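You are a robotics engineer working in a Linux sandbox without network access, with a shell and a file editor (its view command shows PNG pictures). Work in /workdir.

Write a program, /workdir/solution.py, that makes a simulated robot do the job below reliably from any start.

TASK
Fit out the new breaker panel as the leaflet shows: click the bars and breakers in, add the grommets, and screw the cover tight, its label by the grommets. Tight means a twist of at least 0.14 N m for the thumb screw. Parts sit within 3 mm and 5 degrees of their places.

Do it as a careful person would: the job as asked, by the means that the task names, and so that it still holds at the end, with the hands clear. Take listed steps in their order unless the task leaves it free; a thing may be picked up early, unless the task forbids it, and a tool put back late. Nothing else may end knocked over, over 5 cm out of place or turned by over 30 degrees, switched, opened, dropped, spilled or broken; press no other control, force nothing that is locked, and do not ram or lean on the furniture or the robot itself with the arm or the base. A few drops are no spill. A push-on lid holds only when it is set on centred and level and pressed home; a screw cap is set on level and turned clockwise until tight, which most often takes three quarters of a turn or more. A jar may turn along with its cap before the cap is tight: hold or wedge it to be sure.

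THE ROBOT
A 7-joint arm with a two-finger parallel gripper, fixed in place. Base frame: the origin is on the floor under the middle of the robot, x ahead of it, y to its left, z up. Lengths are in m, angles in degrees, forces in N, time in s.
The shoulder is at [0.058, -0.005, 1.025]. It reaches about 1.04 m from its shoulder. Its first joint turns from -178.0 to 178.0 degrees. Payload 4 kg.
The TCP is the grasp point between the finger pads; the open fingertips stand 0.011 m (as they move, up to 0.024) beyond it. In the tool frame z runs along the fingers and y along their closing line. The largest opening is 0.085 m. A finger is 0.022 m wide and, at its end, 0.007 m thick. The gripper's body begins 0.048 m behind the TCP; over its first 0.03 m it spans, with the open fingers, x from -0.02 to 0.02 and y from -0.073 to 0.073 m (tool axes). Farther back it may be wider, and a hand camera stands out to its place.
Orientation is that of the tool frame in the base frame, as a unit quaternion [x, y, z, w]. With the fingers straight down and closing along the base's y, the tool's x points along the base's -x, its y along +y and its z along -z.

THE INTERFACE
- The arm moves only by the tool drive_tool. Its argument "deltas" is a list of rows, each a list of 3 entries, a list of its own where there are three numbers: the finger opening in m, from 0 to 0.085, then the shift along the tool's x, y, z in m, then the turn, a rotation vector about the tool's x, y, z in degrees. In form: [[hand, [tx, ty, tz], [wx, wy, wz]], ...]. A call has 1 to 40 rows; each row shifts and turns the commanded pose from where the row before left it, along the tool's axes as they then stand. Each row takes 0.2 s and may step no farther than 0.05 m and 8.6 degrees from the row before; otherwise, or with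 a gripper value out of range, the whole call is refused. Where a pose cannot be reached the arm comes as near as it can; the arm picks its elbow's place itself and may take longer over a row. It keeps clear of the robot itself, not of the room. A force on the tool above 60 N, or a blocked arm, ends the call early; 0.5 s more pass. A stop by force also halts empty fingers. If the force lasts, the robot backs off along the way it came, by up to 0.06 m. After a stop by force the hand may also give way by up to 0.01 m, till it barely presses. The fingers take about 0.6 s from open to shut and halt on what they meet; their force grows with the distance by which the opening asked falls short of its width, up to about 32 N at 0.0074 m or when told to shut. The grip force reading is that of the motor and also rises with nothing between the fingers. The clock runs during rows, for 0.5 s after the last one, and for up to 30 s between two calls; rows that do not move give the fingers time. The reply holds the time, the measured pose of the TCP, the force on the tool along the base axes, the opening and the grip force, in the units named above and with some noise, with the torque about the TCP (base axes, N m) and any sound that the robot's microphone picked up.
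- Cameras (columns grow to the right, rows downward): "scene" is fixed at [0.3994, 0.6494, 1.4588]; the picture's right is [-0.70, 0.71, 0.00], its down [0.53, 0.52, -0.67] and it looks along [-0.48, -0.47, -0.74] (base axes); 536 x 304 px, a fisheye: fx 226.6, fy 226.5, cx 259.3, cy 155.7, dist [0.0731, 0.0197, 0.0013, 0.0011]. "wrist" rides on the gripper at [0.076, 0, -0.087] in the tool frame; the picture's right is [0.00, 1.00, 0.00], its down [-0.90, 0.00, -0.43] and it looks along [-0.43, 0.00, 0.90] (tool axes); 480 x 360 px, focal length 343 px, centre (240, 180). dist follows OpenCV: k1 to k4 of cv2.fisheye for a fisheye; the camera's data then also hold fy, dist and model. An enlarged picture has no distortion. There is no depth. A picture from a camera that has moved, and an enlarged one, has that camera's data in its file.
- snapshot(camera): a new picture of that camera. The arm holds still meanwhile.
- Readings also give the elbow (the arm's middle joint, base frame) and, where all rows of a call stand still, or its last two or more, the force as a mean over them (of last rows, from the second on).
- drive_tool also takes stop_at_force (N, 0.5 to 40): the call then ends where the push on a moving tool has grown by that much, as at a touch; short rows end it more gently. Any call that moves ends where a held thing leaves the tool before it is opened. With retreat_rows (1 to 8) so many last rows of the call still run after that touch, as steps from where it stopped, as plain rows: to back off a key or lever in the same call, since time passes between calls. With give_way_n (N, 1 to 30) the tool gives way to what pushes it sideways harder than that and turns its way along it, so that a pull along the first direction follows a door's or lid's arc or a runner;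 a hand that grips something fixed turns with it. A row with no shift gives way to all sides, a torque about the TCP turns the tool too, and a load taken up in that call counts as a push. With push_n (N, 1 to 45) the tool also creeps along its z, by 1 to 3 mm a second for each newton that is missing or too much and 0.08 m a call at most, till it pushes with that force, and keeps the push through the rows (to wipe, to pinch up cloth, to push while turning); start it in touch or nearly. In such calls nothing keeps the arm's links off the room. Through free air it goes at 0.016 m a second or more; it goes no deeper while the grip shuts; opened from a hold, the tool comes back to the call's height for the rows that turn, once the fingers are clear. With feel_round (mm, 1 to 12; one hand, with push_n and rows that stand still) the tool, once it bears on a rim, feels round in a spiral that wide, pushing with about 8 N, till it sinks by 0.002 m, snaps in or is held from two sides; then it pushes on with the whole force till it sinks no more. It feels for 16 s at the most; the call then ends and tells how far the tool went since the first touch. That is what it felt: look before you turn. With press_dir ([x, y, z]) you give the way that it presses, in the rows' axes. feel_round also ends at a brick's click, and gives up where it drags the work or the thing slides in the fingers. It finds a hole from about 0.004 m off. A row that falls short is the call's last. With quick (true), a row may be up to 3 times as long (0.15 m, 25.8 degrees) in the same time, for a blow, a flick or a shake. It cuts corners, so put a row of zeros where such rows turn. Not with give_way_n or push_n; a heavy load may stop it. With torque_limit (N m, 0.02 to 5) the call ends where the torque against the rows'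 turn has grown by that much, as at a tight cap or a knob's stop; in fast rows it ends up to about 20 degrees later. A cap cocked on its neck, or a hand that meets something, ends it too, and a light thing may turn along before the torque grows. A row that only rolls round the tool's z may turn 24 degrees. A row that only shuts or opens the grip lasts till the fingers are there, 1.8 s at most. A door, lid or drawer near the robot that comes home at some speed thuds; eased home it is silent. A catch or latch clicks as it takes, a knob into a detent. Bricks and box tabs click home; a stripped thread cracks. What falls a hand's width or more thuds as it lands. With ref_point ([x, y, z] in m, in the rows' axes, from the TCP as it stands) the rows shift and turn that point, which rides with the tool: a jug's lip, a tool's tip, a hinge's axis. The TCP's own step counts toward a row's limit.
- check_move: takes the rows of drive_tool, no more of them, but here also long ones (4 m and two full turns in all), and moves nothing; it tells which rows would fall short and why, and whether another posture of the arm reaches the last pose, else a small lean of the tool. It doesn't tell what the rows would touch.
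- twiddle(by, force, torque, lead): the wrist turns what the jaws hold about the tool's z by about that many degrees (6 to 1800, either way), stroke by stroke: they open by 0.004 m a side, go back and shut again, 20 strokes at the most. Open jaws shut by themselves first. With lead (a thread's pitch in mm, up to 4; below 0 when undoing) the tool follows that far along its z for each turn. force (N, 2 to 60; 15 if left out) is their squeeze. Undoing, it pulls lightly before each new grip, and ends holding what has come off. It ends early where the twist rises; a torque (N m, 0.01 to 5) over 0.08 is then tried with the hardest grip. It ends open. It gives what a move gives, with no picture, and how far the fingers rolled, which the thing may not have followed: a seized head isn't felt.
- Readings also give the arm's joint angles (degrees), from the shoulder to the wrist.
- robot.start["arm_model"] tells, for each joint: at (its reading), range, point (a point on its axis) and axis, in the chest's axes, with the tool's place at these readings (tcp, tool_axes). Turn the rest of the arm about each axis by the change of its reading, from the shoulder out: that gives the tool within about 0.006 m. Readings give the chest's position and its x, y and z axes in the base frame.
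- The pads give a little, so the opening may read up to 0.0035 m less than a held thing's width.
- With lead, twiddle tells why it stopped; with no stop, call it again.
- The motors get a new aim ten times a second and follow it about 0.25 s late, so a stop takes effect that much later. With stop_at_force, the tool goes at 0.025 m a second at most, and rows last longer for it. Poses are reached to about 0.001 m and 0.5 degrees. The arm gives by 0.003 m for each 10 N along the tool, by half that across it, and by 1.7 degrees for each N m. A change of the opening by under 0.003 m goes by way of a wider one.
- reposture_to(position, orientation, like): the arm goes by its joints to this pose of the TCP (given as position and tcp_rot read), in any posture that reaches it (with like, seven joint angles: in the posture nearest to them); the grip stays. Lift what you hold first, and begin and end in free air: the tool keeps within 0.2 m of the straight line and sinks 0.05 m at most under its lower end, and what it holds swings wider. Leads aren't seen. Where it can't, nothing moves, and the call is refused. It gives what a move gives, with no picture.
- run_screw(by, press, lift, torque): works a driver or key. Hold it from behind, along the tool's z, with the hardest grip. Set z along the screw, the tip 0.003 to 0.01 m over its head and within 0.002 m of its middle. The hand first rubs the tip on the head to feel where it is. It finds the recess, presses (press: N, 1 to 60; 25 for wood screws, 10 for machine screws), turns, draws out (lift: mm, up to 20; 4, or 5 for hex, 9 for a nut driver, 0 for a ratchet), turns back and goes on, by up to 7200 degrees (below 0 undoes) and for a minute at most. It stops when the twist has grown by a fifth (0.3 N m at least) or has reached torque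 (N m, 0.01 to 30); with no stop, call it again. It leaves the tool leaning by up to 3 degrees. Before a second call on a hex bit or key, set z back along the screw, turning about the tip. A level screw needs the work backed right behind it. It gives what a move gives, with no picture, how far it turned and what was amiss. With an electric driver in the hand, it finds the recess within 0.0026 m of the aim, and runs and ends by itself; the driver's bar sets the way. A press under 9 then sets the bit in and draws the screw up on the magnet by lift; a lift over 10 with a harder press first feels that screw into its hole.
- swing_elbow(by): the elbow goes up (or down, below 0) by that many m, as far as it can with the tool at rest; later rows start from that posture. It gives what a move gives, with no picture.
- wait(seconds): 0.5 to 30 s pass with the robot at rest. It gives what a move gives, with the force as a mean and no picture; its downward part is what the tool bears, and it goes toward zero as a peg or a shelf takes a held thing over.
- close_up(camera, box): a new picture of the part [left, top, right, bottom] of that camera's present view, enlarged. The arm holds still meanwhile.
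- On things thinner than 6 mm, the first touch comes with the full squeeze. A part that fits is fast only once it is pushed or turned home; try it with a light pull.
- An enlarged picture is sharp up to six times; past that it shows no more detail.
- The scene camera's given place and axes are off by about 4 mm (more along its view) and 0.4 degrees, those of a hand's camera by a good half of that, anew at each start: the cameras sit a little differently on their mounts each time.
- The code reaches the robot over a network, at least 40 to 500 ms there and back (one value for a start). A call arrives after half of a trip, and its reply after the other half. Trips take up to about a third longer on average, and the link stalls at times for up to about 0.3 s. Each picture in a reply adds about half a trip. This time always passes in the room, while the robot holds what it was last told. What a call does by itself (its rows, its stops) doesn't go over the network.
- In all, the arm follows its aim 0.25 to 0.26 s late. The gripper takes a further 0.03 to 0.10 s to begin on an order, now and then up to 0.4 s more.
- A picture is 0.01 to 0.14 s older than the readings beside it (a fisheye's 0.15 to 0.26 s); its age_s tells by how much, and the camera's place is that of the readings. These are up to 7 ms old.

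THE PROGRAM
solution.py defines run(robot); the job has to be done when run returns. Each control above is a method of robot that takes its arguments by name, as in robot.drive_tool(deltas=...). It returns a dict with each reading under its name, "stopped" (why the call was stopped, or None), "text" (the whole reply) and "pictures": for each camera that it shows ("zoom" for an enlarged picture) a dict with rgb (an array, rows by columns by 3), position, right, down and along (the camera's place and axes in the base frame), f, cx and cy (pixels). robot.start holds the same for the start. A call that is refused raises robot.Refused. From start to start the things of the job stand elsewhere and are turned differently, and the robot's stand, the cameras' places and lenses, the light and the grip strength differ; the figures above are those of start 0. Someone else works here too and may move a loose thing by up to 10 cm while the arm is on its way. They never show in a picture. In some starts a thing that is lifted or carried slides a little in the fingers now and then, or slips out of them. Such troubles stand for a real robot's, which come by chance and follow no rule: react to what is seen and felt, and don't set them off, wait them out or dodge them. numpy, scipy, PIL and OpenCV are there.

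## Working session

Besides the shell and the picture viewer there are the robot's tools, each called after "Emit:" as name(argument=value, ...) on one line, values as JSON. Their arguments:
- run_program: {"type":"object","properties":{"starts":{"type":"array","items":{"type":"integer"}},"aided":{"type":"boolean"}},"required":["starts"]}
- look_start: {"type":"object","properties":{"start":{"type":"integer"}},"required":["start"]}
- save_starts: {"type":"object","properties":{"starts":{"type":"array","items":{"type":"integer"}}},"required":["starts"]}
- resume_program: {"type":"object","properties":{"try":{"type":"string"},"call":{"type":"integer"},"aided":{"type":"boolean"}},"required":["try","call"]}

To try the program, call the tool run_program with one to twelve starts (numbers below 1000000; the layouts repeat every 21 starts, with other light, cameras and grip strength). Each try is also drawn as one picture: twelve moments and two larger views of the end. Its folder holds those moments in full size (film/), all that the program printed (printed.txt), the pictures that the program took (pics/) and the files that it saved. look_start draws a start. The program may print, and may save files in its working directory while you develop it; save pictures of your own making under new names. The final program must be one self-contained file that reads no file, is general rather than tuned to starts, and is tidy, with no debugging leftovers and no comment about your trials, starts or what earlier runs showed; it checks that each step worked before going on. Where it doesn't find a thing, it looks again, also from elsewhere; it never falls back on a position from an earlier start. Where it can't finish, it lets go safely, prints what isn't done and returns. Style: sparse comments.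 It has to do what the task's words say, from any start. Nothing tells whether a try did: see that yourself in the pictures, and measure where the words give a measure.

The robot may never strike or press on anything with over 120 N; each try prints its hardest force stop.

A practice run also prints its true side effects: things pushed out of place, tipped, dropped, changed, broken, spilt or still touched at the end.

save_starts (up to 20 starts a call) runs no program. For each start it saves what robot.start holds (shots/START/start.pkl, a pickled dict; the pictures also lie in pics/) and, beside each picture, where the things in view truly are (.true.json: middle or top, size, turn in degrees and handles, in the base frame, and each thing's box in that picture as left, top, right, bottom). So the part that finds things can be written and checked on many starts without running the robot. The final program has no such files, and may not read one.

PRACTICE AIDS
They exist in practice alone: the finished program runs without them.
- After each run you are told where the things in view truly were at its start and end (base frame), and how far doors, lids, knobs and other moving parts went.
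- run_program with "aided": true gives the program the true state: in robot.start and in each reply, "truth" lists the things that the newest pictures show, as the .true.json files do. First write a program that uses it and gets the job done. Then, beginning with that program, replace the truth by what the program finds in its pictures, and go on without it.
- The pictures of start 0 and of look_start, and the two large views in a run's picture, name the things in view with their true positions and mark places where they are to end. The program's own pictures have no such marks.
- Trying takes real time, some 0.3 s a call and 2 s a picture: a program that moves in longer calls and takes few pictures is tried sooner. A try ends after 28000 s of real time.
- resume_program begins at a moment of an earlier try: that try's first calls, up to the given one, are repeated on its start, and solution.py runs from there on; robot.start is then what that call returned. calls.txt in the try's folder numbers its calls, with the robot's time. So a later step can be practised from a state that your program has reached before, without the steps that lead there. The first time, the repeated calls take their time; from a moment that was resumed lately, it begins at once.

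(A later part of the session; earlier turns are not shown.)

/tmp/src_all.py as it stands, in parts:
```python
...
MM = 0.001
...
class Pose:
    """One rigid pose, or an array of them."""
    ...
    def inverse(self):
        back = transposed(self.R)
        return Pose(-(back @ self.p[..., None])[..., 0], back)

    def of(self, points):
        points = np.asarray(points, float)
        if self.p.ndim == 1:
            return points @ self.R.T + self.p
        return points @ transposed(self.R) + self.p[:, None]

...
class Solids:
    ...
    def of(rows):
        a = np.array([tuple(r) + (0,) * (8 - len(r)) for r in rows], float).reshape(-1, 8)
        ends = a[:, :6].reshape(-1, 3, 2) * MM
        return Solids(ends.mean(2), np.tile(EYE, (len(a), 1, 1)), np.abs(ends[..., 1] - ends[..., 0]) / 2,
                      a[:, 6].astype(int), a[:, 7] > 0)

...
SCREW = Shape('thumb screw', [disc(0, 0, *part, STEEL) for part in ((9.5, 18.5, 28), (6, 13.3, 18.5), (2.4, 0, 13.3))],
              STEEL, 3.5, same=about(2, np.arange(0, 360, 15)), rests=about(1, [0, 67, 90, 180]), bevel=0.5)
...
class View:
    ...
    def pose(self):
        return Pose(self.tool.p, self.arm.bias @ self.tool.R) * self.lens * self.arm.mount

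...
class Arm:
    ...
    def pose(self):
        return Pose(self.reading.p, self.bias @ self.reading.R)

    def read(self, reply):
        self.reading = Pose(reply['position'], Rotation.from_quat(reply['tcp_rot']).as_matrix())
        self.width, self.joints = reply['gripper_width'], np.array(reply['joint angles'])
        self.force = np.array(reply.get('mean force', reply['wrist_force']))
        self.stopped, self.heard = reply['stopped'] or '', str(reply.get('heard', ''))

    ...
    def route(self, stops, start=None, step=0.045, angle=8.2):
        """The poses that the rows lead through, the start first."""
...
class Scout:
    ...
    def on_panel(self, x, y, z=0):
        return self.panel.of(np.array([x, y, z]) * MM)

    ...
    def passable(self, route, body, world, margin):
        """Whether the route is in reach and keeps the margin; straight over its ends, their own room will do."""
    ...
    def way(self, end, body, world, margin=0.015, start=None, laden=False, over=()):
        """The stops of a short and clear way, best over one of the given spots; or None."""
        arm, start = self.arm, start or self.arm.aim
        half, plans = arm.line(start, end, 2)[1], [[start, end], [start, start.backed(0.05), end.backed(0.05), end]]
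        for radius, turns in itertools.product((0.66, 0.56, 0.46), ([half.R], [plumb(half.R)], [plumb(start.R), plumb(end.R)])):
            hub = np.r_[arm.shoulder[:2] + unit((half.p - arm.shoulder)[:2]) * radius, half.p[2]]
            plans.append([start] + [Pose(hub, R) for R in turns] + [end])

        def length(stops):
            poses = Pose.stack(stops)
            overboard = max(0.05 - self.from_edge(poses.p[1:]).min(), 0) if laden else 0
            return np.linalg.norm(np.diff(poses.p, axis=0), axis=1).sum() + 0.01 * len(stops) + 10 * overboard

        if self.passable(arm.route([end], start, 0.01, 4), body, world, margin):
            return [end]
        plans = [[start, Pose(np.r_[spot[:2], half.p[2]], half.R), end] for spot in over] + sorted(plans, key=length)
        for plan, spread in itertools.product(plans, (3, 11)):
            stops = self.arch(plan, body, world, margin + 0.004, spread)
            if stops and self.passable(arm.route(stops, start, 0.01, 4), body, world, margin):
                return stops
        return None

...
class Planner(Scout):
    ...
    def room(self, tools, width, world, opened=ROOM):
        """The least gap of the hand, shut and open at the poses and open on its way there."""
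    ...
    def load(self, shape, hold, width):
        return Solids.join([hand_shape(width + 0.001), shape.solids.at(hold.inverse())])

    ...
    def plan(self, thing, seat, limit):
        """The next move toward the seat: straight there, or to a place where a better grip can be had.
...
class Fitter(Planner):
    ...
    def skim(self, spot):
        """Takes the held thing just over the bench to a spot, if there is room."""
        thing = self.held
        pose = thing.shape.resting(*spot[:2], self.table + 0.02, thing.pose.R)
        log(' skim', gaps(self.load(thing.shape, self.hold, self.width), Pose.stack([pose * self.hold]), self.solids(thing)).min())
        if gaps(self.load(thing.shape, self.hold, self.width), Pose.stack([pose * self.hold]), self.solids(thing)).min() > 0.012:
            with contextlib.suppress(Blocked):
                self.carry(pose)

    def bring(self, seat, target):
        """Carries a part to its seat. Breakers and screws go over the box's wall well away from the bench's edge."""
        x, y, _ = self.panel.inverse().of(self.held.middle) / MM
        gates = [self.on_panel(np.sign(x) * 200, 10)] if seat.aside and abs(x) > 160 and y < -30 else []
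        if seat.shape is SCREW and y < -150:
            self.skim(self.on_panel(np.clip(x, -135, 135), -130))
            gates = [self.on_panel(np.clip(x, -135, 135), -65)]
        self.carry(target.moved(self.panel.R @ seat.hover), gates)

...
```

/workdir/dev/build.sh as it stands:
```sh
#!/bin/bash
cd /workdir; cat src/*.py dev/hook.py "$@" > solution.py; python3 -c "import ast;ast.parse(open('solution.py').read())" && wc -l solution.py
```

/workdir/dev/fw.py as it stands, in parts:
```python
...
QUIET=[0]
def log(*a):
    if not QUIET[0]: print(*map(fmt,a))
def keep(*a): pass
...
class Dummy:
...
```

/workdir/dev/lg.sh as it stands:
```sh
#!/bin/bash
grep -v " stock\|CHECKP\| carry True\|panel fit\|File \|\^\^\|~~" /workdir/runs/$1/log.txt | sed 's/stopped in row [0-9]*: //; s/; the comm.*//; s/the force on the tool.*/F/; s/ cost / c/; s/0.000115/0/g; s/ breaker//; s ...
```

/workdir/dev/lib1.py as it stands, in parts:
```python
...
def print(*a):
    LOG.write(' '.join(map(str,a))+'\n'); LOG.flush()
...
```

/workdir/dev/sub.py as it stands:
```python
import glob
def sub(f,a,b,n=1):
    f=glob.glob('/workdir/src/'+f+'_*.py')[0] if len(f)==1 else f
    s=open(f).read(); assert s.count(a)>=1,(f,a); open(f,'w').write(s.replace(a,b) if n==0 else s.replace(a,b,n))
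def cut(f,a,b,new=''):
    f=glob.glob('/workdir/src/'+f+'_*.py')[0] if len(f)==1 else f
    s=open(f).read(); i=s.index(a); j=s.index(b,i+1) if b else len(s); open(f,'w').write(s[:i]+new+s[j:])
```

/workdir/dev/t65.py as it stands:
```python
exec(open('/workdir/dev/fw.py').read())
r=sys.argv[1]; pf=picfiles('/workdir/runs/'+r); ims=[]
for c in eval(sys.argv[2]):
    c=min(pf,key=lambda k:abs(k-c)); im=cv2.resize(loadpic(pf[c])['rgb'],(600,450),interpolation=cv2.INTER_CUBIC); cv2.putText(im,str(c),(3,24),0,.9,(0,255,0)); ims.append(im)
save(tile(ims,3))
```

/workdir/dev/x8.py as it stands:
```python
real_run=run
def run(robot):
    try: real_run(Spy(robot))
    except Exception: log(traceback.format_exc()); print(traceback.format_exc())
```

View /workdir/my/m.png

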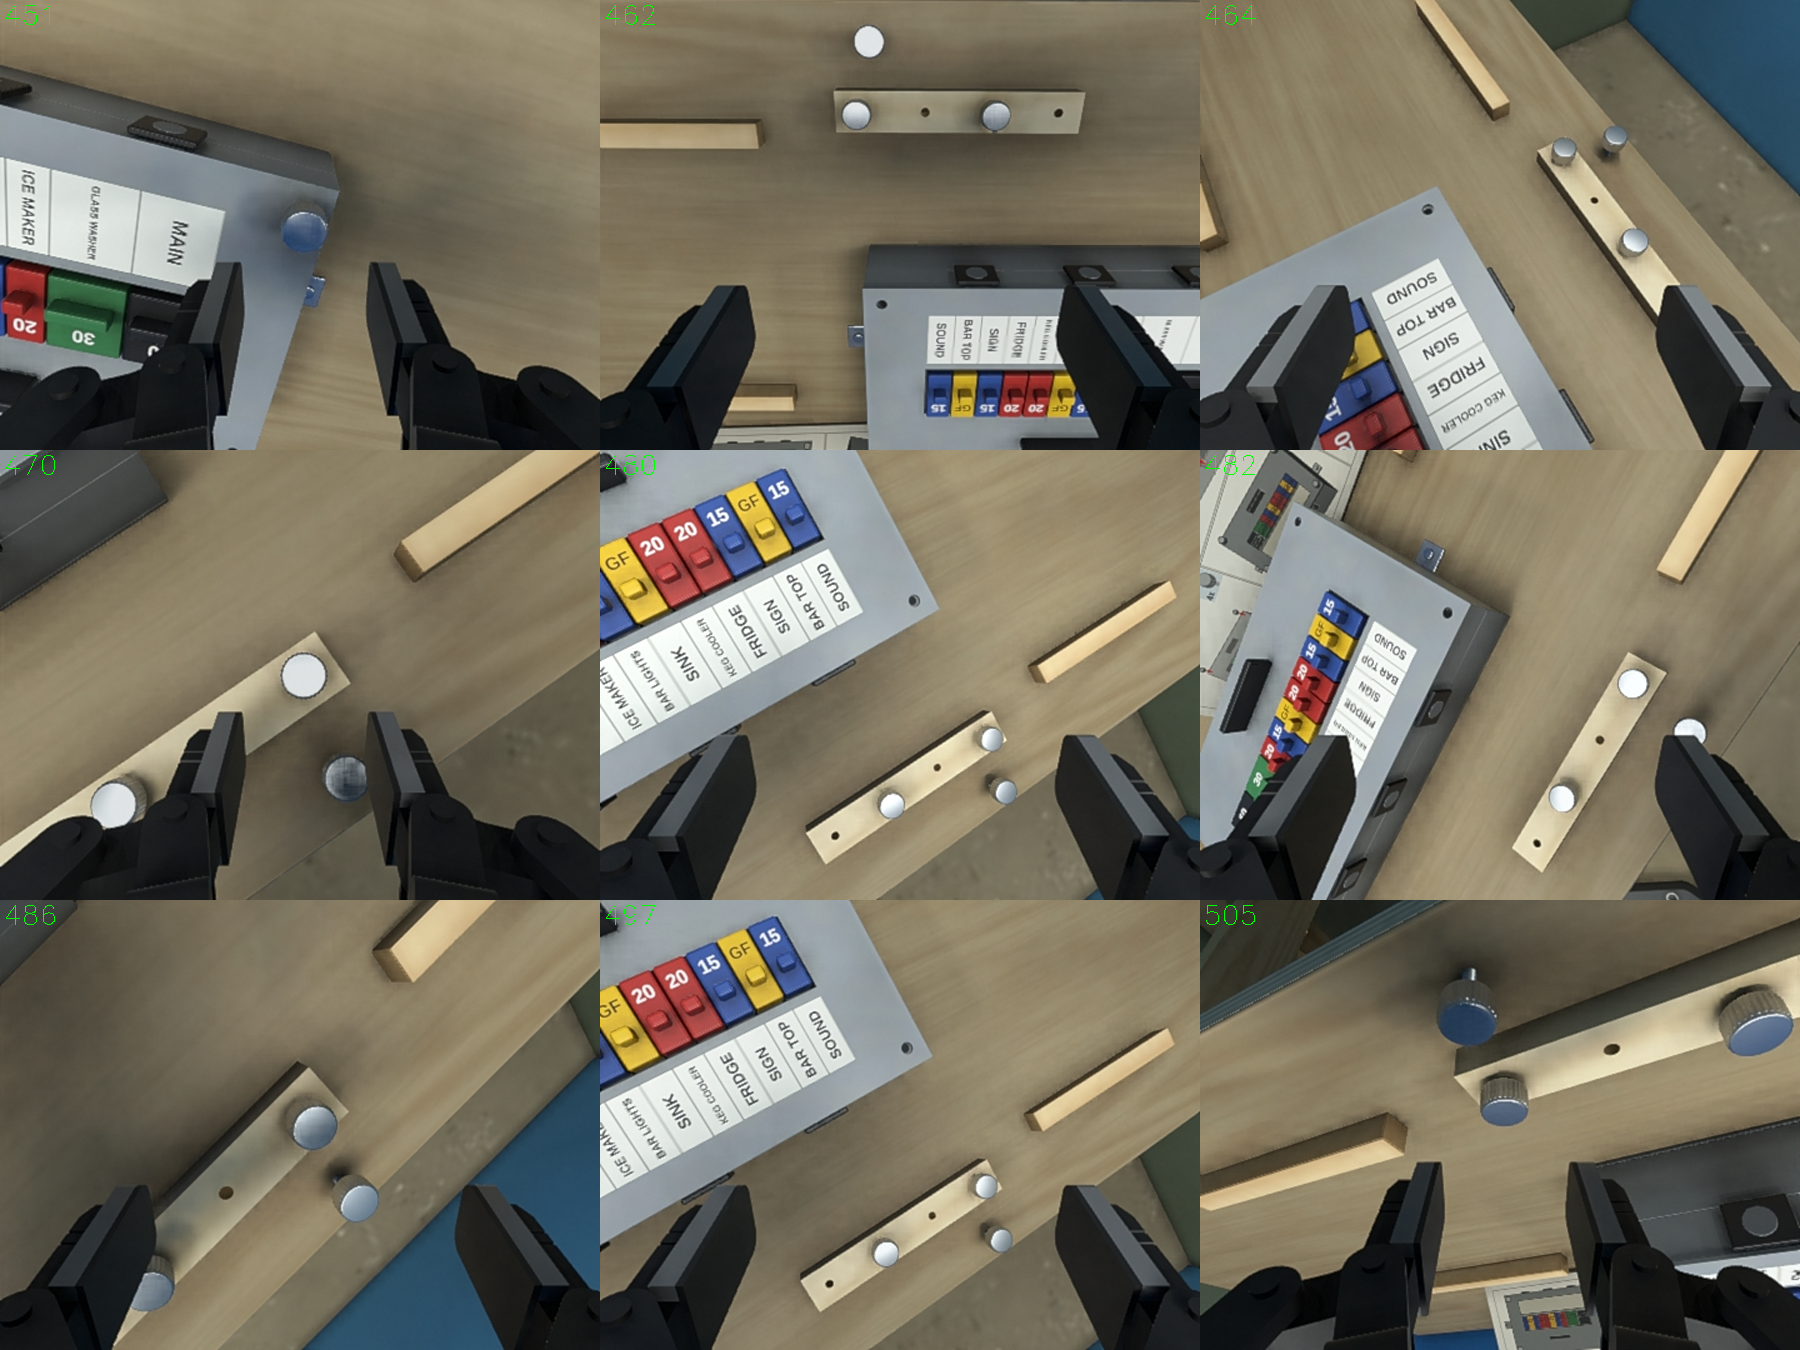

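```bash
cd /workdir; grep -A1 "^4[6-9][0-9] [0-9/]* $\|^5[0-2][0-9] [0-9/]* $" runs/027_start234/log.txt | grep hunt | cut -c1-140; grep "stock screw strip\|stock thumb" runs/027_start234/log.txt | grep "True$" | cut -c1-110; cat > dev/t91.py <<'E'
exec(open('/workdir/dev/fw.py').read())
import pickle
def keeps(r):
    out=[]
    with open('/workdir/runs/%s/keep.pkl'%r,'rb') as f:
        while True:
            try: out.append(pickle.load(f))
            except EOFError: return out
for r,calls in (('027_start234',(438,453,470,488,505)),('027_start235',(462,)),('027_start230',(488,)),('027_start225',(430,))):
  for c in calls:
    d=min([k for k in keeps(r) if k['kind']=='inspect'],key=lambda k:abs(k['call']-c)); P=Pose(*d['panel']).inverse()
    print(r,d['call'],'picked',(P.of(d['pose'][0])/MM).round(),[(n[:6],(P.of(p[0])/MM).round().tolist()) for n,p,pl in d['things'] if p and ('screw' in n) and not pl])
E
OMP_NUM_THREADS=1 timeout 300 python3 -u dev/t91.py; OMP_NUM_THREADS=1 python3 dev/t65.py 027_start234 "[436,453,523]"
```

```text
    hunt thumb screw [164.1 -204.5 16.6] [0.000 -0.000 1.000] [78.5 92.1 57.2 32.8 35.3] -5.49 
    hunt thumb screw [164.3 -204.9 16.6] [0.000 0.000 1.000] [78.5 89.4 50.6 29.2 32.1] -5.53 
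    hunt thumb screw [164.0 -206.2 14.3] [-0.000 0.000 1.000] [74.5 70.5 61.8 25.6 34.4] -3.15 
    hunt thumb screw [164.1 -205.8 16.9] [0.000 0.000 1.000] [80.5 97.1 43.3 32.5 33.0] -5.83 
    hunt thumb screw [164.2 -204.8 14.0] [0.000 -0.000 1.000] [73.5 76.4 58.0 25.6 31.7] -2.94 
    hunt thumb screw [164.3 -204.7 17.1] [0.000 0.000 1.000] [81.7 95.4 40.8 32.6 33.0] -6.01 
    hunt thumb screw [164.8 -205.6 14.8] [0.000 0.000 1.000] [77.2 87.0 57.0 30.4 34.4] -3.73 
    hunt thumb screw [164.1 -205.4 16.6] [0.000 0.000 1.000] [79.9 86.9 52.0 28.7 30.8] -5.48 
28 49/12  stock screw strip [95.2 -205.1 -0.4] 0.89 0.643 0.712 2.03 3.36 -30 True
28 49/35  stock thumb screw [72.2 -167.1 0.0] 0.734 0.81 0.4 1.09 1.36 -11.2 True
28 49/35  stock thumb screw [164.8 -205.5 1.4] 0.787 0.723 0.469 0.722 0.826 -4.29 True
28 49/35  stock thumb screw [72.8 -205.4 1.5] 0.82 0.829 0.498 0.606 0.679 -4.38 True
76 154/68  stock thumb screw [155.3 -250.5 -1.1] 0.744 0.47 0.332 0.478 0.795 -17.8 True
027_start234 436 picked [  73. -167.    0.] [('screw ', [95.0, -205.0, -0.0]), ('thumb ', [72.0, -167.0, 0.0]), ('thumb ', [165.0, -206.0, 1.0]), ('thumb ', [73.0, -205.0, 1.0]), ('thumb ', [155.0, -250.0, -1.0])]
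027_start234 453 picked [ 165. -203.    1.] [('screw ', [95.0, -205.0, -0.0]), ('thumb ', [165.0, -206.0, 1.0]), ('thumb ', [73.0, -205.0, 1.0]), ('thumb ', [155.0, -250.0, -1.0])]
027_start234 470 picked [ 165. -205.    3.] [('screw ', [95.0, -205.0, -0.0]), ('thumb ', [164.0, -205.0, 3.0]), ('thumb ', [73.0, -205.0, 1.0]), ('thumb ', [155.0, -250.0, -1.0])]
027_start234 488 picked [ 165. -206.    3.] [('screw ', [95.0, -205.0, -0.0]), ('thumb ', [164.0, -206.0, 3.0]), ('thumb ', [73.0, -205.0, 1.0]), ('thumb ', [155.0, -250.0, -1.0])]
027_start234 505 picked [ 164. -205.    3.] [('screw ', [95.0, -205.0, -0.0]), ('thumb ', [164.0, -205.0, 3.0]), ('thumb ', [73.0, -205.0, 1.0]), ('thumb ', [155.0, -250.0, -1.0])]
027_start235 461 picked [ 163. -205.    2.] [('screw ', [95.0, -205.0, -0.0]), ('thumb ', [73.0, -205.0, 2.0]), ('thumb ', [164.0, -206.0, 2.0]), ('thumb ', [76.0, -261.0, -1.0])]
027_start230 488 picked [ 118. -204.    2.] [('screw ', [95.0, -205.0, -0.0]), ('thumb ', [119.0, -206.0, 2.0]), ('thumb ', [35.0, -249.0, -1.0])]
027_start225 428 picked [ 163. -206.    1.] [('screw ', [95.0, -205.0, -0.0]), ('thumb ', [165.0, -205.0, 1.0]), ('thumb ', [60.0, -223.0, 2.0])]
```

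View /workdir/my/m.png

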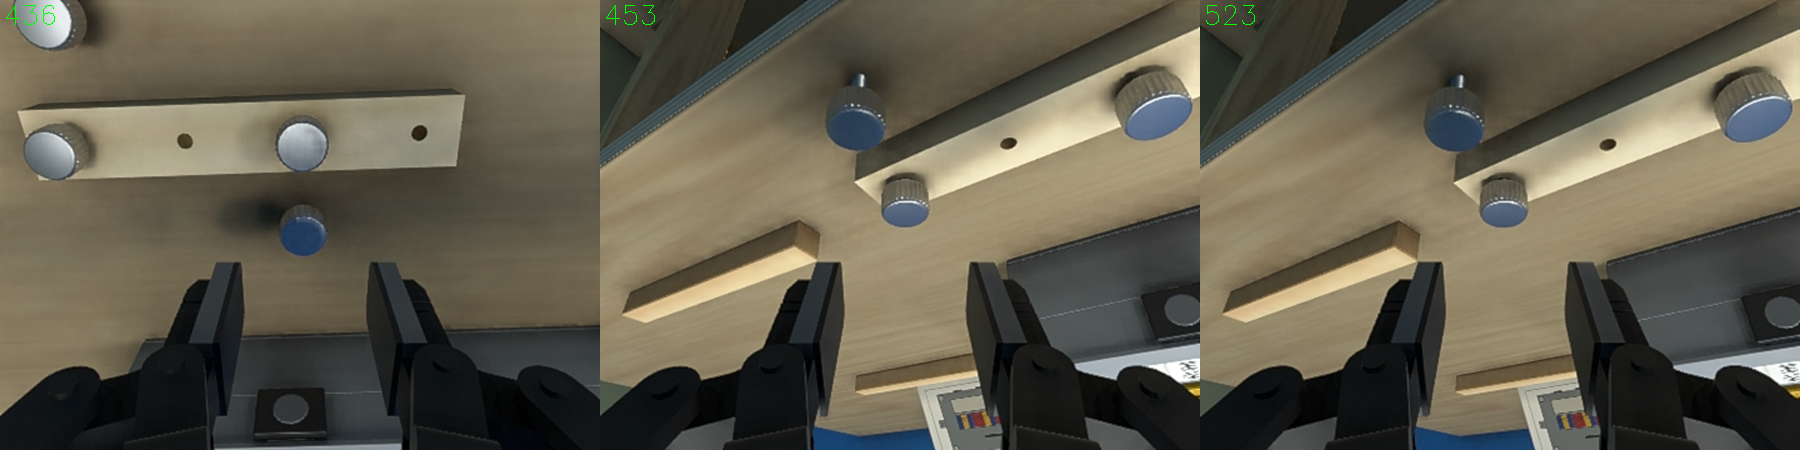

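```bash
cd /workdir/dev; python3 - <<'E'
from sub import *
sub('e', '''        if self.passable(arm.route([end], start, 0.01, 4), body, world, margin):
            return [end]
''', '''        if not laden and self.passable(arm.route([end], start, 0.01, 4), body, world, margin):
            return [end]
''')
sub('e', '''"""The stops of a short and clear way, best over one of the given spots; or None."""''',
 '''"""The stops of a short and clear way, best over one of the given spots; or None. A load is lifted free first."""''')
sub('g', '''self.table + 0.02, thing.pose.R)
        log(' skim\'''', '''self.table + 0.035, thing.pose.R)
        log(' skim\'''')
sub('g', "self.skim(self.on_panel(np.clip(x, -135, 135), -130))", "self.skim(self.on_panel(np.clip(x, -135, 135), -135))")
sub('g', "if seat.shape is SCREW and y < -150:", "if seat.shape is SCREW and y < -165:")
sub('g', '"""Takes the held thing just over the bench to a spot, if there is room."""', '"""Takes the held thing low over the bench to a spot, if there is room."""')
E
cd ..; dev/build.sh dev/x8.py; sed -n 1,60p dev/fw.py; dev/lg.sh 027_start229 | sed -n '/^50[0-9] /,/^66[0-9] /p' | grep -v "review\|^    hunt" | cut -c1-130 | head -80
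```

```text
2269 solution.py
import glob, json, pickle, time, sys
SRC=''.join(open(f).read() for f in sorted(glob.glob('/workdir/src/*.py')))
open('/tmp/src_all.py','w').write(SRC); exec(compile(SRC,'/tmp/src_all.py','exec'))
from PIL import Image
def loadpic(f):
    d=json.load(open(f[:-4]+'.json')); d['rgb']=np.array(Image.open(f).convert('RGB')); return d
def save(im,f='my/m.png'): Image.fromarray(np.asarray(im).astype(np.uint8)).save('/workdir/'+f)
def tile(ims,cols):
    h=max(i.shape[0] for i in ims); w=max(i.shape[1] for i in ims); W=np.zeros((h*((len(ims)+cols-1)//cols),w*cols,3),np.uint8)
    for k,i in enumerate(ims): W[k//cols*h:k//cols*h+i.shape[0],k%cols*w:k%cols*w+i.shape[1]]=i
    return W
class FakeArm:
    def __init__(s): s.mount=Pose(); s.gain=1; s.tone=TABLE_TONE; s.width=0.085; s.lens=Pose([0.076,0,-0.0876],np.array([[0,1,0],[-0.9028,0,-0.43],[-0.43,0,0.9028]]).T)
    def view(s,pic,width=0.085):
        if isinstance(pic,str): pic=loadpic(pic)
        s.pose=s.reading=camera_pose(pic)*s.lens.inverse(); s.bias=EYE; s.width=width; return View(pic,s)
def draw(view,items,k=2,im=None):
    if im is None: im=cv2.resize(view.rgb,None,fx=k,fy=k,interpolation=cv2.INTER_CUBIC)
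    for shape,pose,*c in items:
        rows=view.outline(shape,pose)
        for (u,v) in view.project(pose.of(rows[:,:3]))[0]:
            cv2.circle(im,(int(round((u+.5)*k-.5)),int(round((v+.5)*k-.5))),1 if k>1.5 else 0,c[0] if c else (255,0,255),-1)
    return im
PAL=np.array([(200,160,110),(255,240,190),(130,130,140),(0,0,0),(255,0,0),(0,0,255),(255,255,0),(0,170,0),(255,255,255),(190,130,0),(150,220,255),(255,0,255)],np.uint8)
RUNS=sorted(glob.glob('/workdir/runs/011_start*')+glob.glob('/workdir/runs/012_start*'))
def loadrun(r):
    a=FakeArm(); fs=sorted(glob.glob(r+'/pics/*_wrist.png'))[1:]
    c=pickle.load(open(r+'/cal.pkl','rb')); a.mount=Pose(*c['mount'])
    vs=[a.view(f) for f in fs[-13:]]
    a.tone=np.median([v.tone for v in vs[:6]],0); vs=[a.view(f) for f in fs[-13:]]
    return a,vs,Pose(*c['panel'])
SHAPES={s.name:s for s in list(globals().values()) if isinstance(s,Shape)}
def loaditems(r): return [(SHAPES[n],Pose(p,R)) for n,p,R in pickle.load(open(r+'/items.pkl','rb'))]
np.set_printoptions(suppress=True,linewidth=250,precision=2)
def fmt(a):
    if isinstance(a,(float,np.floating)): return '%.3g'%a
    if isinstance(a,np.ndarray): return '['+' '.join('%.*f'%(1 if np.abs(a).max()>1.01 else 3,x) for x in a.ravel())+']'
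    if isinstance(a,list): return '['+' '.join(map(fmt,a))+']'
    return str(a)
QUIET=[0]
def log(*a):
    if not QUIET[0]: print(*map(fmt,a))
def keep(*a): pass
note=keep
class Dummy:
    Refused=KeyError
    def __init__(s,n): s.start=pickle.load(open(f'/workdir/shots/{n}/start.pkl','rb'))
def job_of(r):
    n=int(r.split('start')[1])%21; s=Fitter(Dummy(n)); items=loaditems(r); s.panel=items[0][1]; s.table=s.panel.p[2]-0.0004; s.surveyed=True
    for sh,p in items[1:]: next(t for t in s.things if t.shape is sh and t.pose is None).pose=p
    return s
def picfiles(r):
    calls=[l.split() for l in open(r+'/calls.txt') if l.split()[0].isdigit()]
    calls=[int(c[0]) for c in calls if c[3] in ('snapshot','close_up')]
    fs=sorted([f for f in glob.glob(r+'/pics/*.png') if not f.split('/')[-1].startswith('000')],key=lambda f:int(f.split('/')[-1].split('_')[0]))
    return dict(zip(calls[len(calls)-len(fs):],fs))
def keeps(r):
    out=[]; f=open(r+'/keep.pkl','rb'); pf=picfiles(r)
    while True:
        try: d=pickle.load(f)
503 882/122  lower [-1.3 0.5 0.2] [1.0 0.6 0]  F
507 887/122  verify 0.78 0.949 0.509 [-0.103 0.259 -0.816] [-0.374 -0.244 0.007]
507 887/122 FILLED 18
507 887/123 move thumb screw final c0.382 w 0.019 hold [4.3 -2.5 41.3] [0 0 -1.0] lean 0 0
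509 892/124  inspect thumb screw 0.813 0.0449 0.459 [-0.040 -0.898 0] -0.00366
513 898/124  grip 18.9 [-0.109 0.276 0.362] [-0.270 0.210 0]
513 898/124  skim 0.0177
518 910/124  lower [0.0 0.6 -4.9] [0.4 -0.6 0.6]  F
526 919/124  lower [-0.2 1.1 8.0] [-0.3 0.5 0.2]  F
527 936/124  felt [-3.3 0.3 7.6] [-0.0 0.0 2.8] 
528 953/124  felt [-4.1 -1.7 7.8] [-0.1 0.1 2.7] 
531 957/124  lower [-0.167 0.545 -0.310] [0.1 -0.5 1.1]  F
538 965/124  lower [0.1 -1.1 8.2] [0.6 -0.3 0.5]  F
539 982/124  felt [0.1 -3.0 7.7] [0.0 0.0 2.9] 
540 999/124  felt [-1.6 -5.3 7.3] [-0.0 0.0 2.8] 
545 1005/124  lower [1.1 0.0 7.8] [0.1 0.2 0.6]  F
553 1014/124  lower [-1.0 -0.9 7.6] [-0.3 0.2 1.0]  F
556 1018/124  lower [0.351 -0.039 -0.418] [-0.1 0.8 0.5]  F
560 1022/124  lower [0.1 1.1 7.9] [-0.8 -0.2 0.5]  F
565 1028/124  lower [0.1 -0.9 7.9] [-0.7 0 -0.2]  F
571 1035/124  lower [1.1 1.3 7.9] [0.2 -0.6 1.0]  F
579 1043/125  lower [-0.8 -1.2 7.6] [-1.3 -0.6 0.6]  F
582 1047/125  lower [0.056 0.096 -0.4] [-0.3 -0.1 1.0]  F
590 1056/125  lower [1.0 -0.6 8.0] [-0.2 0.5 -0.1]  F
598 1065/125  lower [-1.0 0.7 7.8] [-0.4 -0.3 -0.1]  F
602 1069/125  lower [2.0 0.2 8.1] [0.1 -0.7 0.5]  F
607 1075/125  lower [-1.5 0.2 7.9] [0.0 0.4 1.3]  F
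611 1079/125  lower [0.4 1.8 7.9] [1.0 0.1 1.2]  F
619 1088/125  lower [0.2 -1.5 7.9] [-0.2 -0.8 0.8]  F
620 1089/125 MISHAP the thumb screw does not go in
623 1093/125  in hand thumb screw 0.481 0.47 [-0.151 0.185 0.174] [0 0.030 0]
625 1097/125  lower [0.8 -0.0 -10.8] [-0.1 0.8 0.2]  F
633 1108/138 
637 1125/146 
637 1125/159 move thumb screw [-271.7 -37.5 8.8] c4.28 w 0.019 hold [-22.8 0.0 24.2] [0.966 0 -0.259] lean 15 8
639 1151/160  inspect thumb screw 0.791 0.586 0.354 [-0.269 -0.362 0] -1.13
639 1151/160  twins 0.477 0.477
644 1158/160  grip 18.3 [-0.8 -0.5 1.0] [0.290 0.010 -0.2]
647 1161/160  in hand thumb screw 0.679 0.743 [0.106 -0.398 0.252] [0 0.037 0]
650 1165/160  lower [1.3 0.7 -8.0] [-0.2 -0.8 0.7]  F
653 1169/161 move thumb screw final c1.76 w 0.019 hold [-14.5 0.0 37.8] [0.707 0 -0.707] lean 22 45
655 1172/161  inspect thumb screw 0.912 -0.0538 0.514 [-0.401 -0.402 0] 0.102
655 1172/161  twins 0.0843 0.0843
659 1178/161  grip 18.8 [0.132 -0.263 -0.425] [-0.040 0.330 -0.050]
662 1185/161  lower [-0.8 -1.0 -0.8] [-0.6 -0.4 0.4]  F
```

```bash
cd /workdir; dev/lg.sh 027_start226 | sed -n '/^20[0-9] /,/^24[5-9] /p' | grep -v "review" | cut -c1-150 | head -30; echo; dev/lg.sh 027_start227 | sed -n '/^50[5-9] /,/^56[0-9] /p' | grep -v "review" | cut -c1-150 | head -50
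```

```text
201 387/92  in hand red 0.734 0.746 [0.119 0.002 0.332] [0 0.145 0]
207 395/92  lower [-1.0 -0.2 -0.7] [0 -0.4 -0.2] snap F
211 399/92  verify 0.911 0.425 0.678 [-0.311 0.220 -0.893] [-0.481 0.153 -0.119]
211 399/92 FILLED 7
211 399/92 move red final c1.33 w 0.044 hold [6.0 0.0 71.4] [0 0 -1.0] lean 0 0
213 403/93  inspect red 0.898 0.868 0.535 [0.297 0.791 0] 0.221
219 411/93  grip 44.1 [0.345 0.257 0.160] [0.410 0.910 0.950]
220 420/93  DROP red [61.7 0.9 66.8] 0.0333 
221 420/93 MISHAP the red slipped out of the fingers
226 426/101 
    hunt red [101.4 -0.3 29.4] [-1.0 0.019 -0.008] [86.5 31.4 52.1 59.1 113.9] -0.595 
    hunt red [101.4 -0.3 29.4] [-1.0 0.020 -0.009] [85.6 31.1 51.7 58.2 114.3] -0.663 
    hunt red [101.4 -0.3 29.3] [-1.0 0.027 -0.008] [86.0 31.6 52.3 57.9 112.3] -0.591 
    hunt red [101.4 -0.3 29.4] [-1.0 0.023 -0.011] [87.6 31.6 51.5 55.9 104.1] -0.639
230 438/107 
    hunt red [101.1 -0.6 29.8] [-1.0 0.023 0.004] [83.2 31.4 50.2 53.9 110.7] -0.0184 
    hunt red [101.0 -0.6 29.7] [-1.0 0.029 0.009] [82.2 30.5 52.4 50.9 106.6] -0.168 
    hunt red [101.4 -0.2 29.0] [-0.996 0.078 0.041] [78.4 30.4 49.5 48.4 110.7] -0.493 
    hunt red [93.4 -1.7 25.9] [-0.888 -0.012 -0.459] [63.0 25.6 36.1 27.2 92.6] 7.8
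230 438/109 move red [-474.8 25.3 8.6] c10.6 w 0.044 hold [-17.4 0.0 62.8] [1.0 0 0] lean 1.41 0
232 447/109  inspect red 0.879 0.26 0.494 [0.080 0.3 0] -0.21
232 447/109  twins 0.832 0.832
236 453/110  grip 43.7 [1.001 0.704 -0.096] [0.8 1.2 2.5]
239 463/110  in hand red 0.796 0.833 [-0.9 -0.9 -1.9] [0.001 0.334 -0.002]
241 466/110  lower [-0.1 0.5 1.1] [-0.4 -0.4 0.4]  F
244 470/113 move red [-450.0 50.0 -0.4] c6.95 w 0.076 hold [-12.3 0.0 31.9] [0.866 0 -0.5] lean 30 60
246 474/113  inspect red 0.838 0.868 0.587 [-1.4 -1.0 0.0] 1.16

505 955/181  measure cover 0.964 0.511 0.811 [0.4 -1.1 0.3] [0.037 0.107 0.013]
505 955/181  holes [0.4 -1.1 0.5 0.3 -1.1 0.1 0.4 -1.1 -0.0 0.3 -1.1 0.7]
505 955/181 FILLED 15
505 955/183 move thumb screw final c0.273 w 0.019 hold [-1.3 4.8 41.3] [0 0 -1.0] lean 0 0
507 961/183  inspect thumb screw 0.76 0.42 0.302 [0.790 0.360 0] -0.00409
512 968/184  grip 18.8 [-0.203 -0.407 -0.365] [0.010 0.080 0.020]
512 968/184  skim 0.0122
516 978/184  lower [0.997 0.016 -0.342] [-0.5 0.1 0.8]  F
522 985/184  lower [0.753 -0.295 0.043] [0.6 -0.4 0.1]  F
526 990/184  verify 0.751 0.72 0.353 [-0.063 -0.131 0.722] [0.406 -0.049 0.001]
526 990/184 FILLED 16
526 990/185 move thumb screw final c0.963 w 0.019 hold [4.8 0.0 41.6] [-0.5 0 -0.866] lean 30 30
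528 997/185  inspect thumb screw 0.446 -0.458 0.0623 [-4.3 -8.1 -0.0] 0.0636
528 997/185 MISHAP the thumb screw is not where it was
533 1006/186  fixture screw strip 1.15 0.921 0.645 0.831 0.763
533 1006/195 
    hunt thumb screw [198.3 -149.6 13.6] [0 0 -1.0] [80.1 75.1 50.9 44.0 63.4] -30 
    hunt thumb screw [198.3 -149.6 13.6] [0 0 -1.0] [80.4 74.3 52.4 44.0 63.4] -30 
    hunt thumb screw [198.4 -149.6 13.6] [0 0 -1.0] [78.4 74.7 51.9 43.0 63.8] -30 
    hunt thumb screw [196.8 -149.2 15.6] [0.195 -0.167 -0.967] [75.8 77.5 49.4 40.8 61.6] -30
537 1021/205 
    hunt thumb screw [198.5 -149.1 13.6] [0 0 -1.0] [86.8 54.0 51.0 42.7 62.1] -30 
    hunt thumb screw [198.5 -149.1 13.6] [0 0 -1.0] [86.9 54.1 51.4 42.6 61.6] -30 
    hunt thumb screw [198.5 -149.1 13.6] [0 0 -1.0] [85.6 50.9 50.0 42.2 64.3] -29.9 
    hunt thumb screw [201.5 -153.4 16.5] [0.511 0.141 -0.848] [68.0 45.5 30.6 29.0 62.9] -30
537 1021/224 move thumb screw [-88.5 -171.4 16.1] c12.4 w 0.0048 hold [16.7 -4.5 -10.8] [-0.683 0.183 0.707] lean 45 46.9
539 1055/224  inspect thumb screw 0.903 0.756 0.591 [-0.693 0.971 0] -0.165
539 1055/224  twins 0.633 0.633
544 1062/224  grip 4.3 [-0.122 -0.392 0.261] [0.050 -0.140 0.060]
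548 1076/225  in hand thumb screw 0.643 0.81 [0 -0.092 0.330] [0 0.024 0]
551 1080/225  lower [-0.3 1.1 -7.0] [0.1 0.1 -0.3]  F
554 1085/225 move thumb screw final c4.1 w 0.019 hold [16.8 -9.7 35.6] [-0.612 0.354 -0.707] lean 45 45
556 1089/226  inspect thumb screw 0.854 0.533 0.542 [-0.780 -0.164 0] -0.869
556 1089/226  twins 0.173 0.173
560 1095/226  grip 18.4 [0.465 0.221 0.539] [-0.150 -0.130 -0.140]
```

```bash
cd /workdir; sed -n 60,90p dev/fw.py; cat > dev/t92.py <<'E'
exec(open('/workdir/dev/fw.py').read())
QUIET[0]=1
import os
for r in sorted(glob.glob('/workdir/runs/027_*')):
    ks=[]; f=open(r+'/keep.pkl','rb')
    while True:
        try: ks.append(pickle.load(f))
        except EOFError: break
    for d in [k for k in ks if k['kind']=='inspect' and k['shape']=='thumb screw'][:4]:
        D=Dummy(0); D.start=pickle.load(open(r+'/start.pkl','rb')); s=Fitter(D)
        s.panel,s.table,s.surveyed=Pose(*d['panel']),d['table'],True
        for t,(n,p,pl) in zip(s.things,d['things']): t.pose,t.placed=p and Pose(*p),pl
        pose=Pose(*d['pose']); th=min([t for t in s.things if t.shape is SCREW and t.pose],key=lambda t:np.linalg.norm(t.pose.p-pose.p)); th.pose=pose
        k=sum(t.placed for t in s.things if t.shape is SCREW); seat=s.seats[16+k]
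        s.arm.aim=s.arm.reading=Pose(*d['tool'])
        mv=s.plan(th,seat,np.inf)
        if not mv or not mv.final: print(r[-3:],'staged'); continue
        s.held,s.hold,s.width=th,mv.hold,mv.width; s.arm.aim=s.arm.reading=pose*mv.hold
        legs=[]
        def move(*stops,**k):
            legs.append([(s.panel.inverse().of((q*s.hold.inverse()).p)/MM).round().astype(int).tolist() for q in stops]); s.arm.aim=s.arm.reading=stops[-1]; return True
        s.arm.move=move; s.check_grip=lambda:None
        try: s.bring(seat,mv.target)
        except Mishap as e: legs.append([str(e)])
        print(r[-3:],(s.panel.inverse().of(pose.p)/MM).round().astype(int).tolist(),[ (l[:2]+['..',max(q[2] for q in l)]+l[-1:] if len(l)>3 else l) for l in legs])
E
OMP_NUM_THREADS=1 timeout 560 python3 -u dev/t92.py
```

```text
        try: d=pickle.load(f)
        except EOFError: return out
        d['run']=r; d['file']=pf.get(d['call']); out.append(d)
def job_from(d,n=None):
    s=Fitter(Dummy(0)); a=s.arm
    s.panel,s.table,a.mount,a.tone,a.opening,a.width,s.surveyed=Pose(*d['panel']),d['table'],Pose(*d['mount']),d['tone'],d['opening'],d['width'],True
    a.gain=d.get("gain",1); a.shoulder,a.upper,a.fore,a.wrist=d['arm']; a.lens=Pose(*d['lens']); a.reading=Pose(*d['tool']); a.bias=d.get('bias',EYE); a.aim=a.pose
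    for t,(n,p,placed) in zip(sorted(s.things,key=lambda t:t.shape.name),sorted(d['things'],key=lambda t:t[0])): t.pose,t.placed=p and Pose(*p),placed
    return s
def view_of(d,s=None):
    s=s or job_from(d); return View(loadpic(d['file']),s.arm)
def ortho2(view,pose,origin,u,v,ulim,vlim,k=8):
    U,V=np.meshgrid(np.arange(ulim[0],ulim[1],1/k),np.arange(vlim[1],vlim[0],-1/k))
    P=(np.array(origin)+U[...,None]*np.array(u)+V[...,None]*np.array(v))*MM
    px=view.project(pose.of(P.reshape(-1,3)))[0].reshape(U.shape+(2,)).astype(np.float32)
    im=cv2.remap(view.rgb,px,None,cv2.INTER_CUBIC)
    for x in range(int(np.ceil(ulim[0]/5)*5),int(ulim[1]),5):
        cv2.line(im,(int((x-ulim[0])*k),0),(int((x-ulim[0])*k),10 if x%10==0 else 5),(255,0,255))
        if x%10==0: cv2.putText(im,str(x),(int((x-ulim[0])*k)+2,18),0,.35,(255,0,255))
    for y in range(int(np.ceil(vlim[0]/5)*5),int(vlim[1]),5):
        cv2.line(im,(0,int((vlim[1]-y)*k)),(10,int((vlim[1]-y)*k)),(255,0,255)); cv2.putText(im,str(y),(12,int((vlim[1]-y)*k)+3),0,.35,(255,0,255))
    return im
222 [36, -234, -1] [[[36, -234, 40], [36, -201, 40], '..', 40, [36, -135, 35]], [[36, -135, 75], [36, -116, 88], '..', 93, [-147, -82, 81]]]
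222 [117, -206, 2] [[[117, -206, 38], [117, -153, 63], '..', 63, [117, -135, 35]], [[117, -135, 75], [117, -117, 88], '..', 108, [147, 82, 81]]]
222 [71, -204, 2] [[[71, -204, 38], [71, -152, 63], '..', 63, [71, -135, 35]], [[71, -135, 89], [69, -80, 93], '..', 93, [147, -82, 81]]]
222 [95, -258, -1] [[[95, -258, 25], [95, -240, 37], '..', 77, [95, -135, 35]], [[95, -135, 89], [99, -68, 99], '..', 108, [-147, 82, 81]]]
225 [-59, -224, 0] [[[-59, -224, 21], [-59, -153, 70], '..', 70, [-59, -135, 35]], [[-59, -135, 89], [-62, -82, 93], '..', 93, [-147, -82, 81]]]
225 [111, -186, -1] [[[111, -186, 34], [112, -134, 85], '..', 103, [147, 82, 81]]]
225 [163, -206, 1] [[[163, -206, 36], [158, -191, 36], '..', 36, [135, -135, 35]], [[135, -135, 89], [135, -100, 94], '..', 94, [147, -82, 81]]]
225 [164, -205, 2] [[[164, -205, 37], [158, -191, 37], '..', 37, [135, -135, 35]], [[135, -135, 75], [135, -117, 88], '..', 94, [147, -82, 81]]]
226 [-19, -217, 0] [[[-19, -217, 21], [-17, -124, 93], '..', 94, [-147, -82, 81]]]
226 [154, -183, -1] [[[154, -183, 36], [140, -147, 42], '..', 42, [135, -135, 35]], [[135, -135, 73], [136, -125, 90], '..', 94, [147, 82, 81]]]
226 [150, -222, 1] [[[150, -222, 36], [147, -205, 36], '..', 36, [135, -135, 35]], [[135, -135, 75], [134, -117, 88], '..', 93, [147, -82, 81]]]
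226 [75, -239, -1] [[[75, -239, 40], [75, -205, 40], '..', 40, [75, -135, 35]], [[75, -135, 89], [75, -65, 99], '..', 108, [-147, 82, 81]]]
227 [17, -180, -1] [[[17, -180, 34], [17, -135, 35]], [[17, -135, 89], [17, -102, 94], '..', 94, [-147, -82, 81]]]
227 [205, -154, -1] [[[205, -154, 20], [200, -136, 60], '..', 93, [147, 82, 81]]]
227 staged
227 [-89, -171, 9] [[[-89, -171, 37], [-90, -138, 84], '..', 109, [147, 82, 81]]]
228 [-41, -220, 0] [[[-41, -220, 21], [-41, -152, 77], '..', 77, [-41, -135, 35]], [[-41, -135, 77], [-40, -118, 88], '..', 94, [-147, -82, 81]]]
228 [140, -226, -1] [[[140, -226, 34], [138, -190, 34], [135, -135, 35]], [[135, -135, 74], [136, -119, 93], '..', 93, [147, 82, 81]]]
228 [93, -223, 1] [[[93, -223, 36], [93, -153, 70], '..', 70, [93, -135, 35]], [[93, -135, 89], [94, -102, 94], '..', 94, [147, -82, 81]]]
228 [36, -231, -1] [[[36, -231, 40], [36, -199, 40], '..', 40, [36, -135, 35]], [[36, -135, 89], [35, -60, 100], '..', 108, [-147, 82, 81]]]
229 [26, -206, 3] [[[26, -206, 39], [26, -153, 63], '..', 63, [26, -135, 35]], [[26, -135, 89], [23, -81, 93], '..', 94, [-147, -82, 81]]]
229 [221, -96, 0] [[[221, -96, 29], [187, -15, 93], '..', 94, [147, 82, 81]]]
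229 [117, -205, 2] [[[117, -205, 38], [117, -153, 56], '..', 56, [117, -135, 35]], [[117, -135, 75], [117, -117, 88], '..', 94, [147, -82, 81]]]
229 [72, -205, 3] [[[72, -205, 39], [72, -188, 40], '..', 40, [72, -135, 35]], [[72, -135, 89], [71, -60, 100], '..', 108, [-147, 82, 81]]]
230 [26, -182, -1] [[[26, -182, 34], [26, -151, 49], '..', 49, [26, -135, 35]], [[26, -135, 89], [27, -105, 94], '..', 94, [-147, -82, 81]]]
230 [133, -161, -1] [[[133, -161, 27], [134, -142, 75], '..', 94, [147, 82, 81]]]
230 [118, -204, 2] [[[118, -204, 38], [118, -169, 38], [118, -135, 35]], [[118, -135, 75], [117, -116, 88], '..', 94, [147, -82, 81]]]
230 [119, -203, 2] [[[119, -203, 38], [119, -152, 63], '..', 63, [119, -135, 35]], [[119, -135, 75], [119, -119, 88], '..', 93, [147, -82, 81]]]
231 [-44, -142, 0] [[[-44, -142, 73], [-69, -127, 86], '..', 93, [-147, -82, 81]]]
231 [72, -185, -1] [[[72, -185, 36], [72, -160, 36], [72, -135, 35]], [[72, -135, 88], [72, -119, 93], '..', 108, [147, 82, 81]]]
231 [188, -194, -1] [[[188, -194, 34], [146, -147, 56], '..', 56, [135, -135, 35]], [[135, -135, 68], [135, -118, 88], '..', 88, [147, -82, 81]]]
231 [75, -225, 0] [[[75, -225, 35], [75, -153, 63], '..', 63, [75, -135, 35]], [[75, -135, 89], [75, -65, 99], '..', 108, [-147, 82, 81]]]
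232 [25, -205, 2] [[[25, -205, 38], [25, -170, 38], [25, -135, 35]], [[25, -135, 89], [22, -80, 93], '..', 94, [-147, -82, 81]]]
232 [100, -156, 0] [[[100, -156, 55], [104, -138, 75], '..', 106, [147, 82, 81]]]
232 [164, -207, 1] [[[164, -207, 36], [158, -192, 36], '..', 36, [135, -135, 35]], [[135, -135, 75], [135, -117, 88], '..', 94, [147, -82, 81]]]
232 [72, -206, 2] [[[72, -206, 38], [72, -153, 70], '..', 70, [72, -135, 35]], [[72, -135, 89], [72, -70, 99], '..', 108, [-147, 82, 81]]]
233 [16, -230, -1] [[[16, -230, 40], [16, -198, 40], '..', 40, [16, -135, 35]], [[16, -135, 89], [15, -98, 94], '..', 94, [-147, -82, 81]]]
233 [116, -183, -1] [[[116, -183, 34], [116, -135, 35]], [[116, -135, 75], [116, -118, 88], '..', 109, [147, 82, 81]]]
233 [69, -240, -1] [[[69, -240, 40], [69, -205, 40], '..', 40, [69, -135, 35]], [[69, -135, 89], [69, -100, 94], '..', 94, [147, -82, 81]]]
233 [177, -256, -1] [[[177, -256, 38], [143, -118, 110], '..', 110, [-147, 82, 81]]]
234 [73, -167, 0] [[[73, -167, 35], [73, -156, 35], [73, -135, 35]], [[73, -135, 89], [73, -98, 94], '..', 94, [-147, -82, 81]]]
234 [165, -203, 1] [[[165, -203, 36], [141, -149, 56], '..', 56, [135, -135, 35]], [[135, -135, 89], [136, -97, 94], '..', 94, [147, 82, 81]]]
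234 [165, -205, 3] [[[165, -205, 38], [141, -149, 56], '..', 56, [135, -135, 35]], [[135, -135, 89], [136, -97, 94], '..', 94, [147, 82, 81]]]
234 [165, -206, 3] [[[165, -206, 38], [141, -149, 56], '..', 56, [135, -135, 35]], [[135, -135, 75], [136, -116, 88], '..', 94, [147, 82, 81]]]
235 [25, -206, 1] [[[25, -206, 38], [25, -153, 63], '..', 63, [25, -135, 35]], [[25, -135, 89], [23, -101, 94], '..', 94, [-147, -82, 81]]]
235 [163, -205, 2] [[[163, -205, 37], [141, -149, 56], '..', 56, [135, -135, 35]], [[135, -135, 89], [137, -98, 94], '..', 94, [147, 82, 81]]]
235 [163, -205, 2] [[[163, -205, 37], [146, -118, 88], '..', 93, [147, 82, 81]]]
235 [72, -206, 2] [[[72, -206, 37], [73, -138, 89], '..', 93, [147, -82, 81]]]
```

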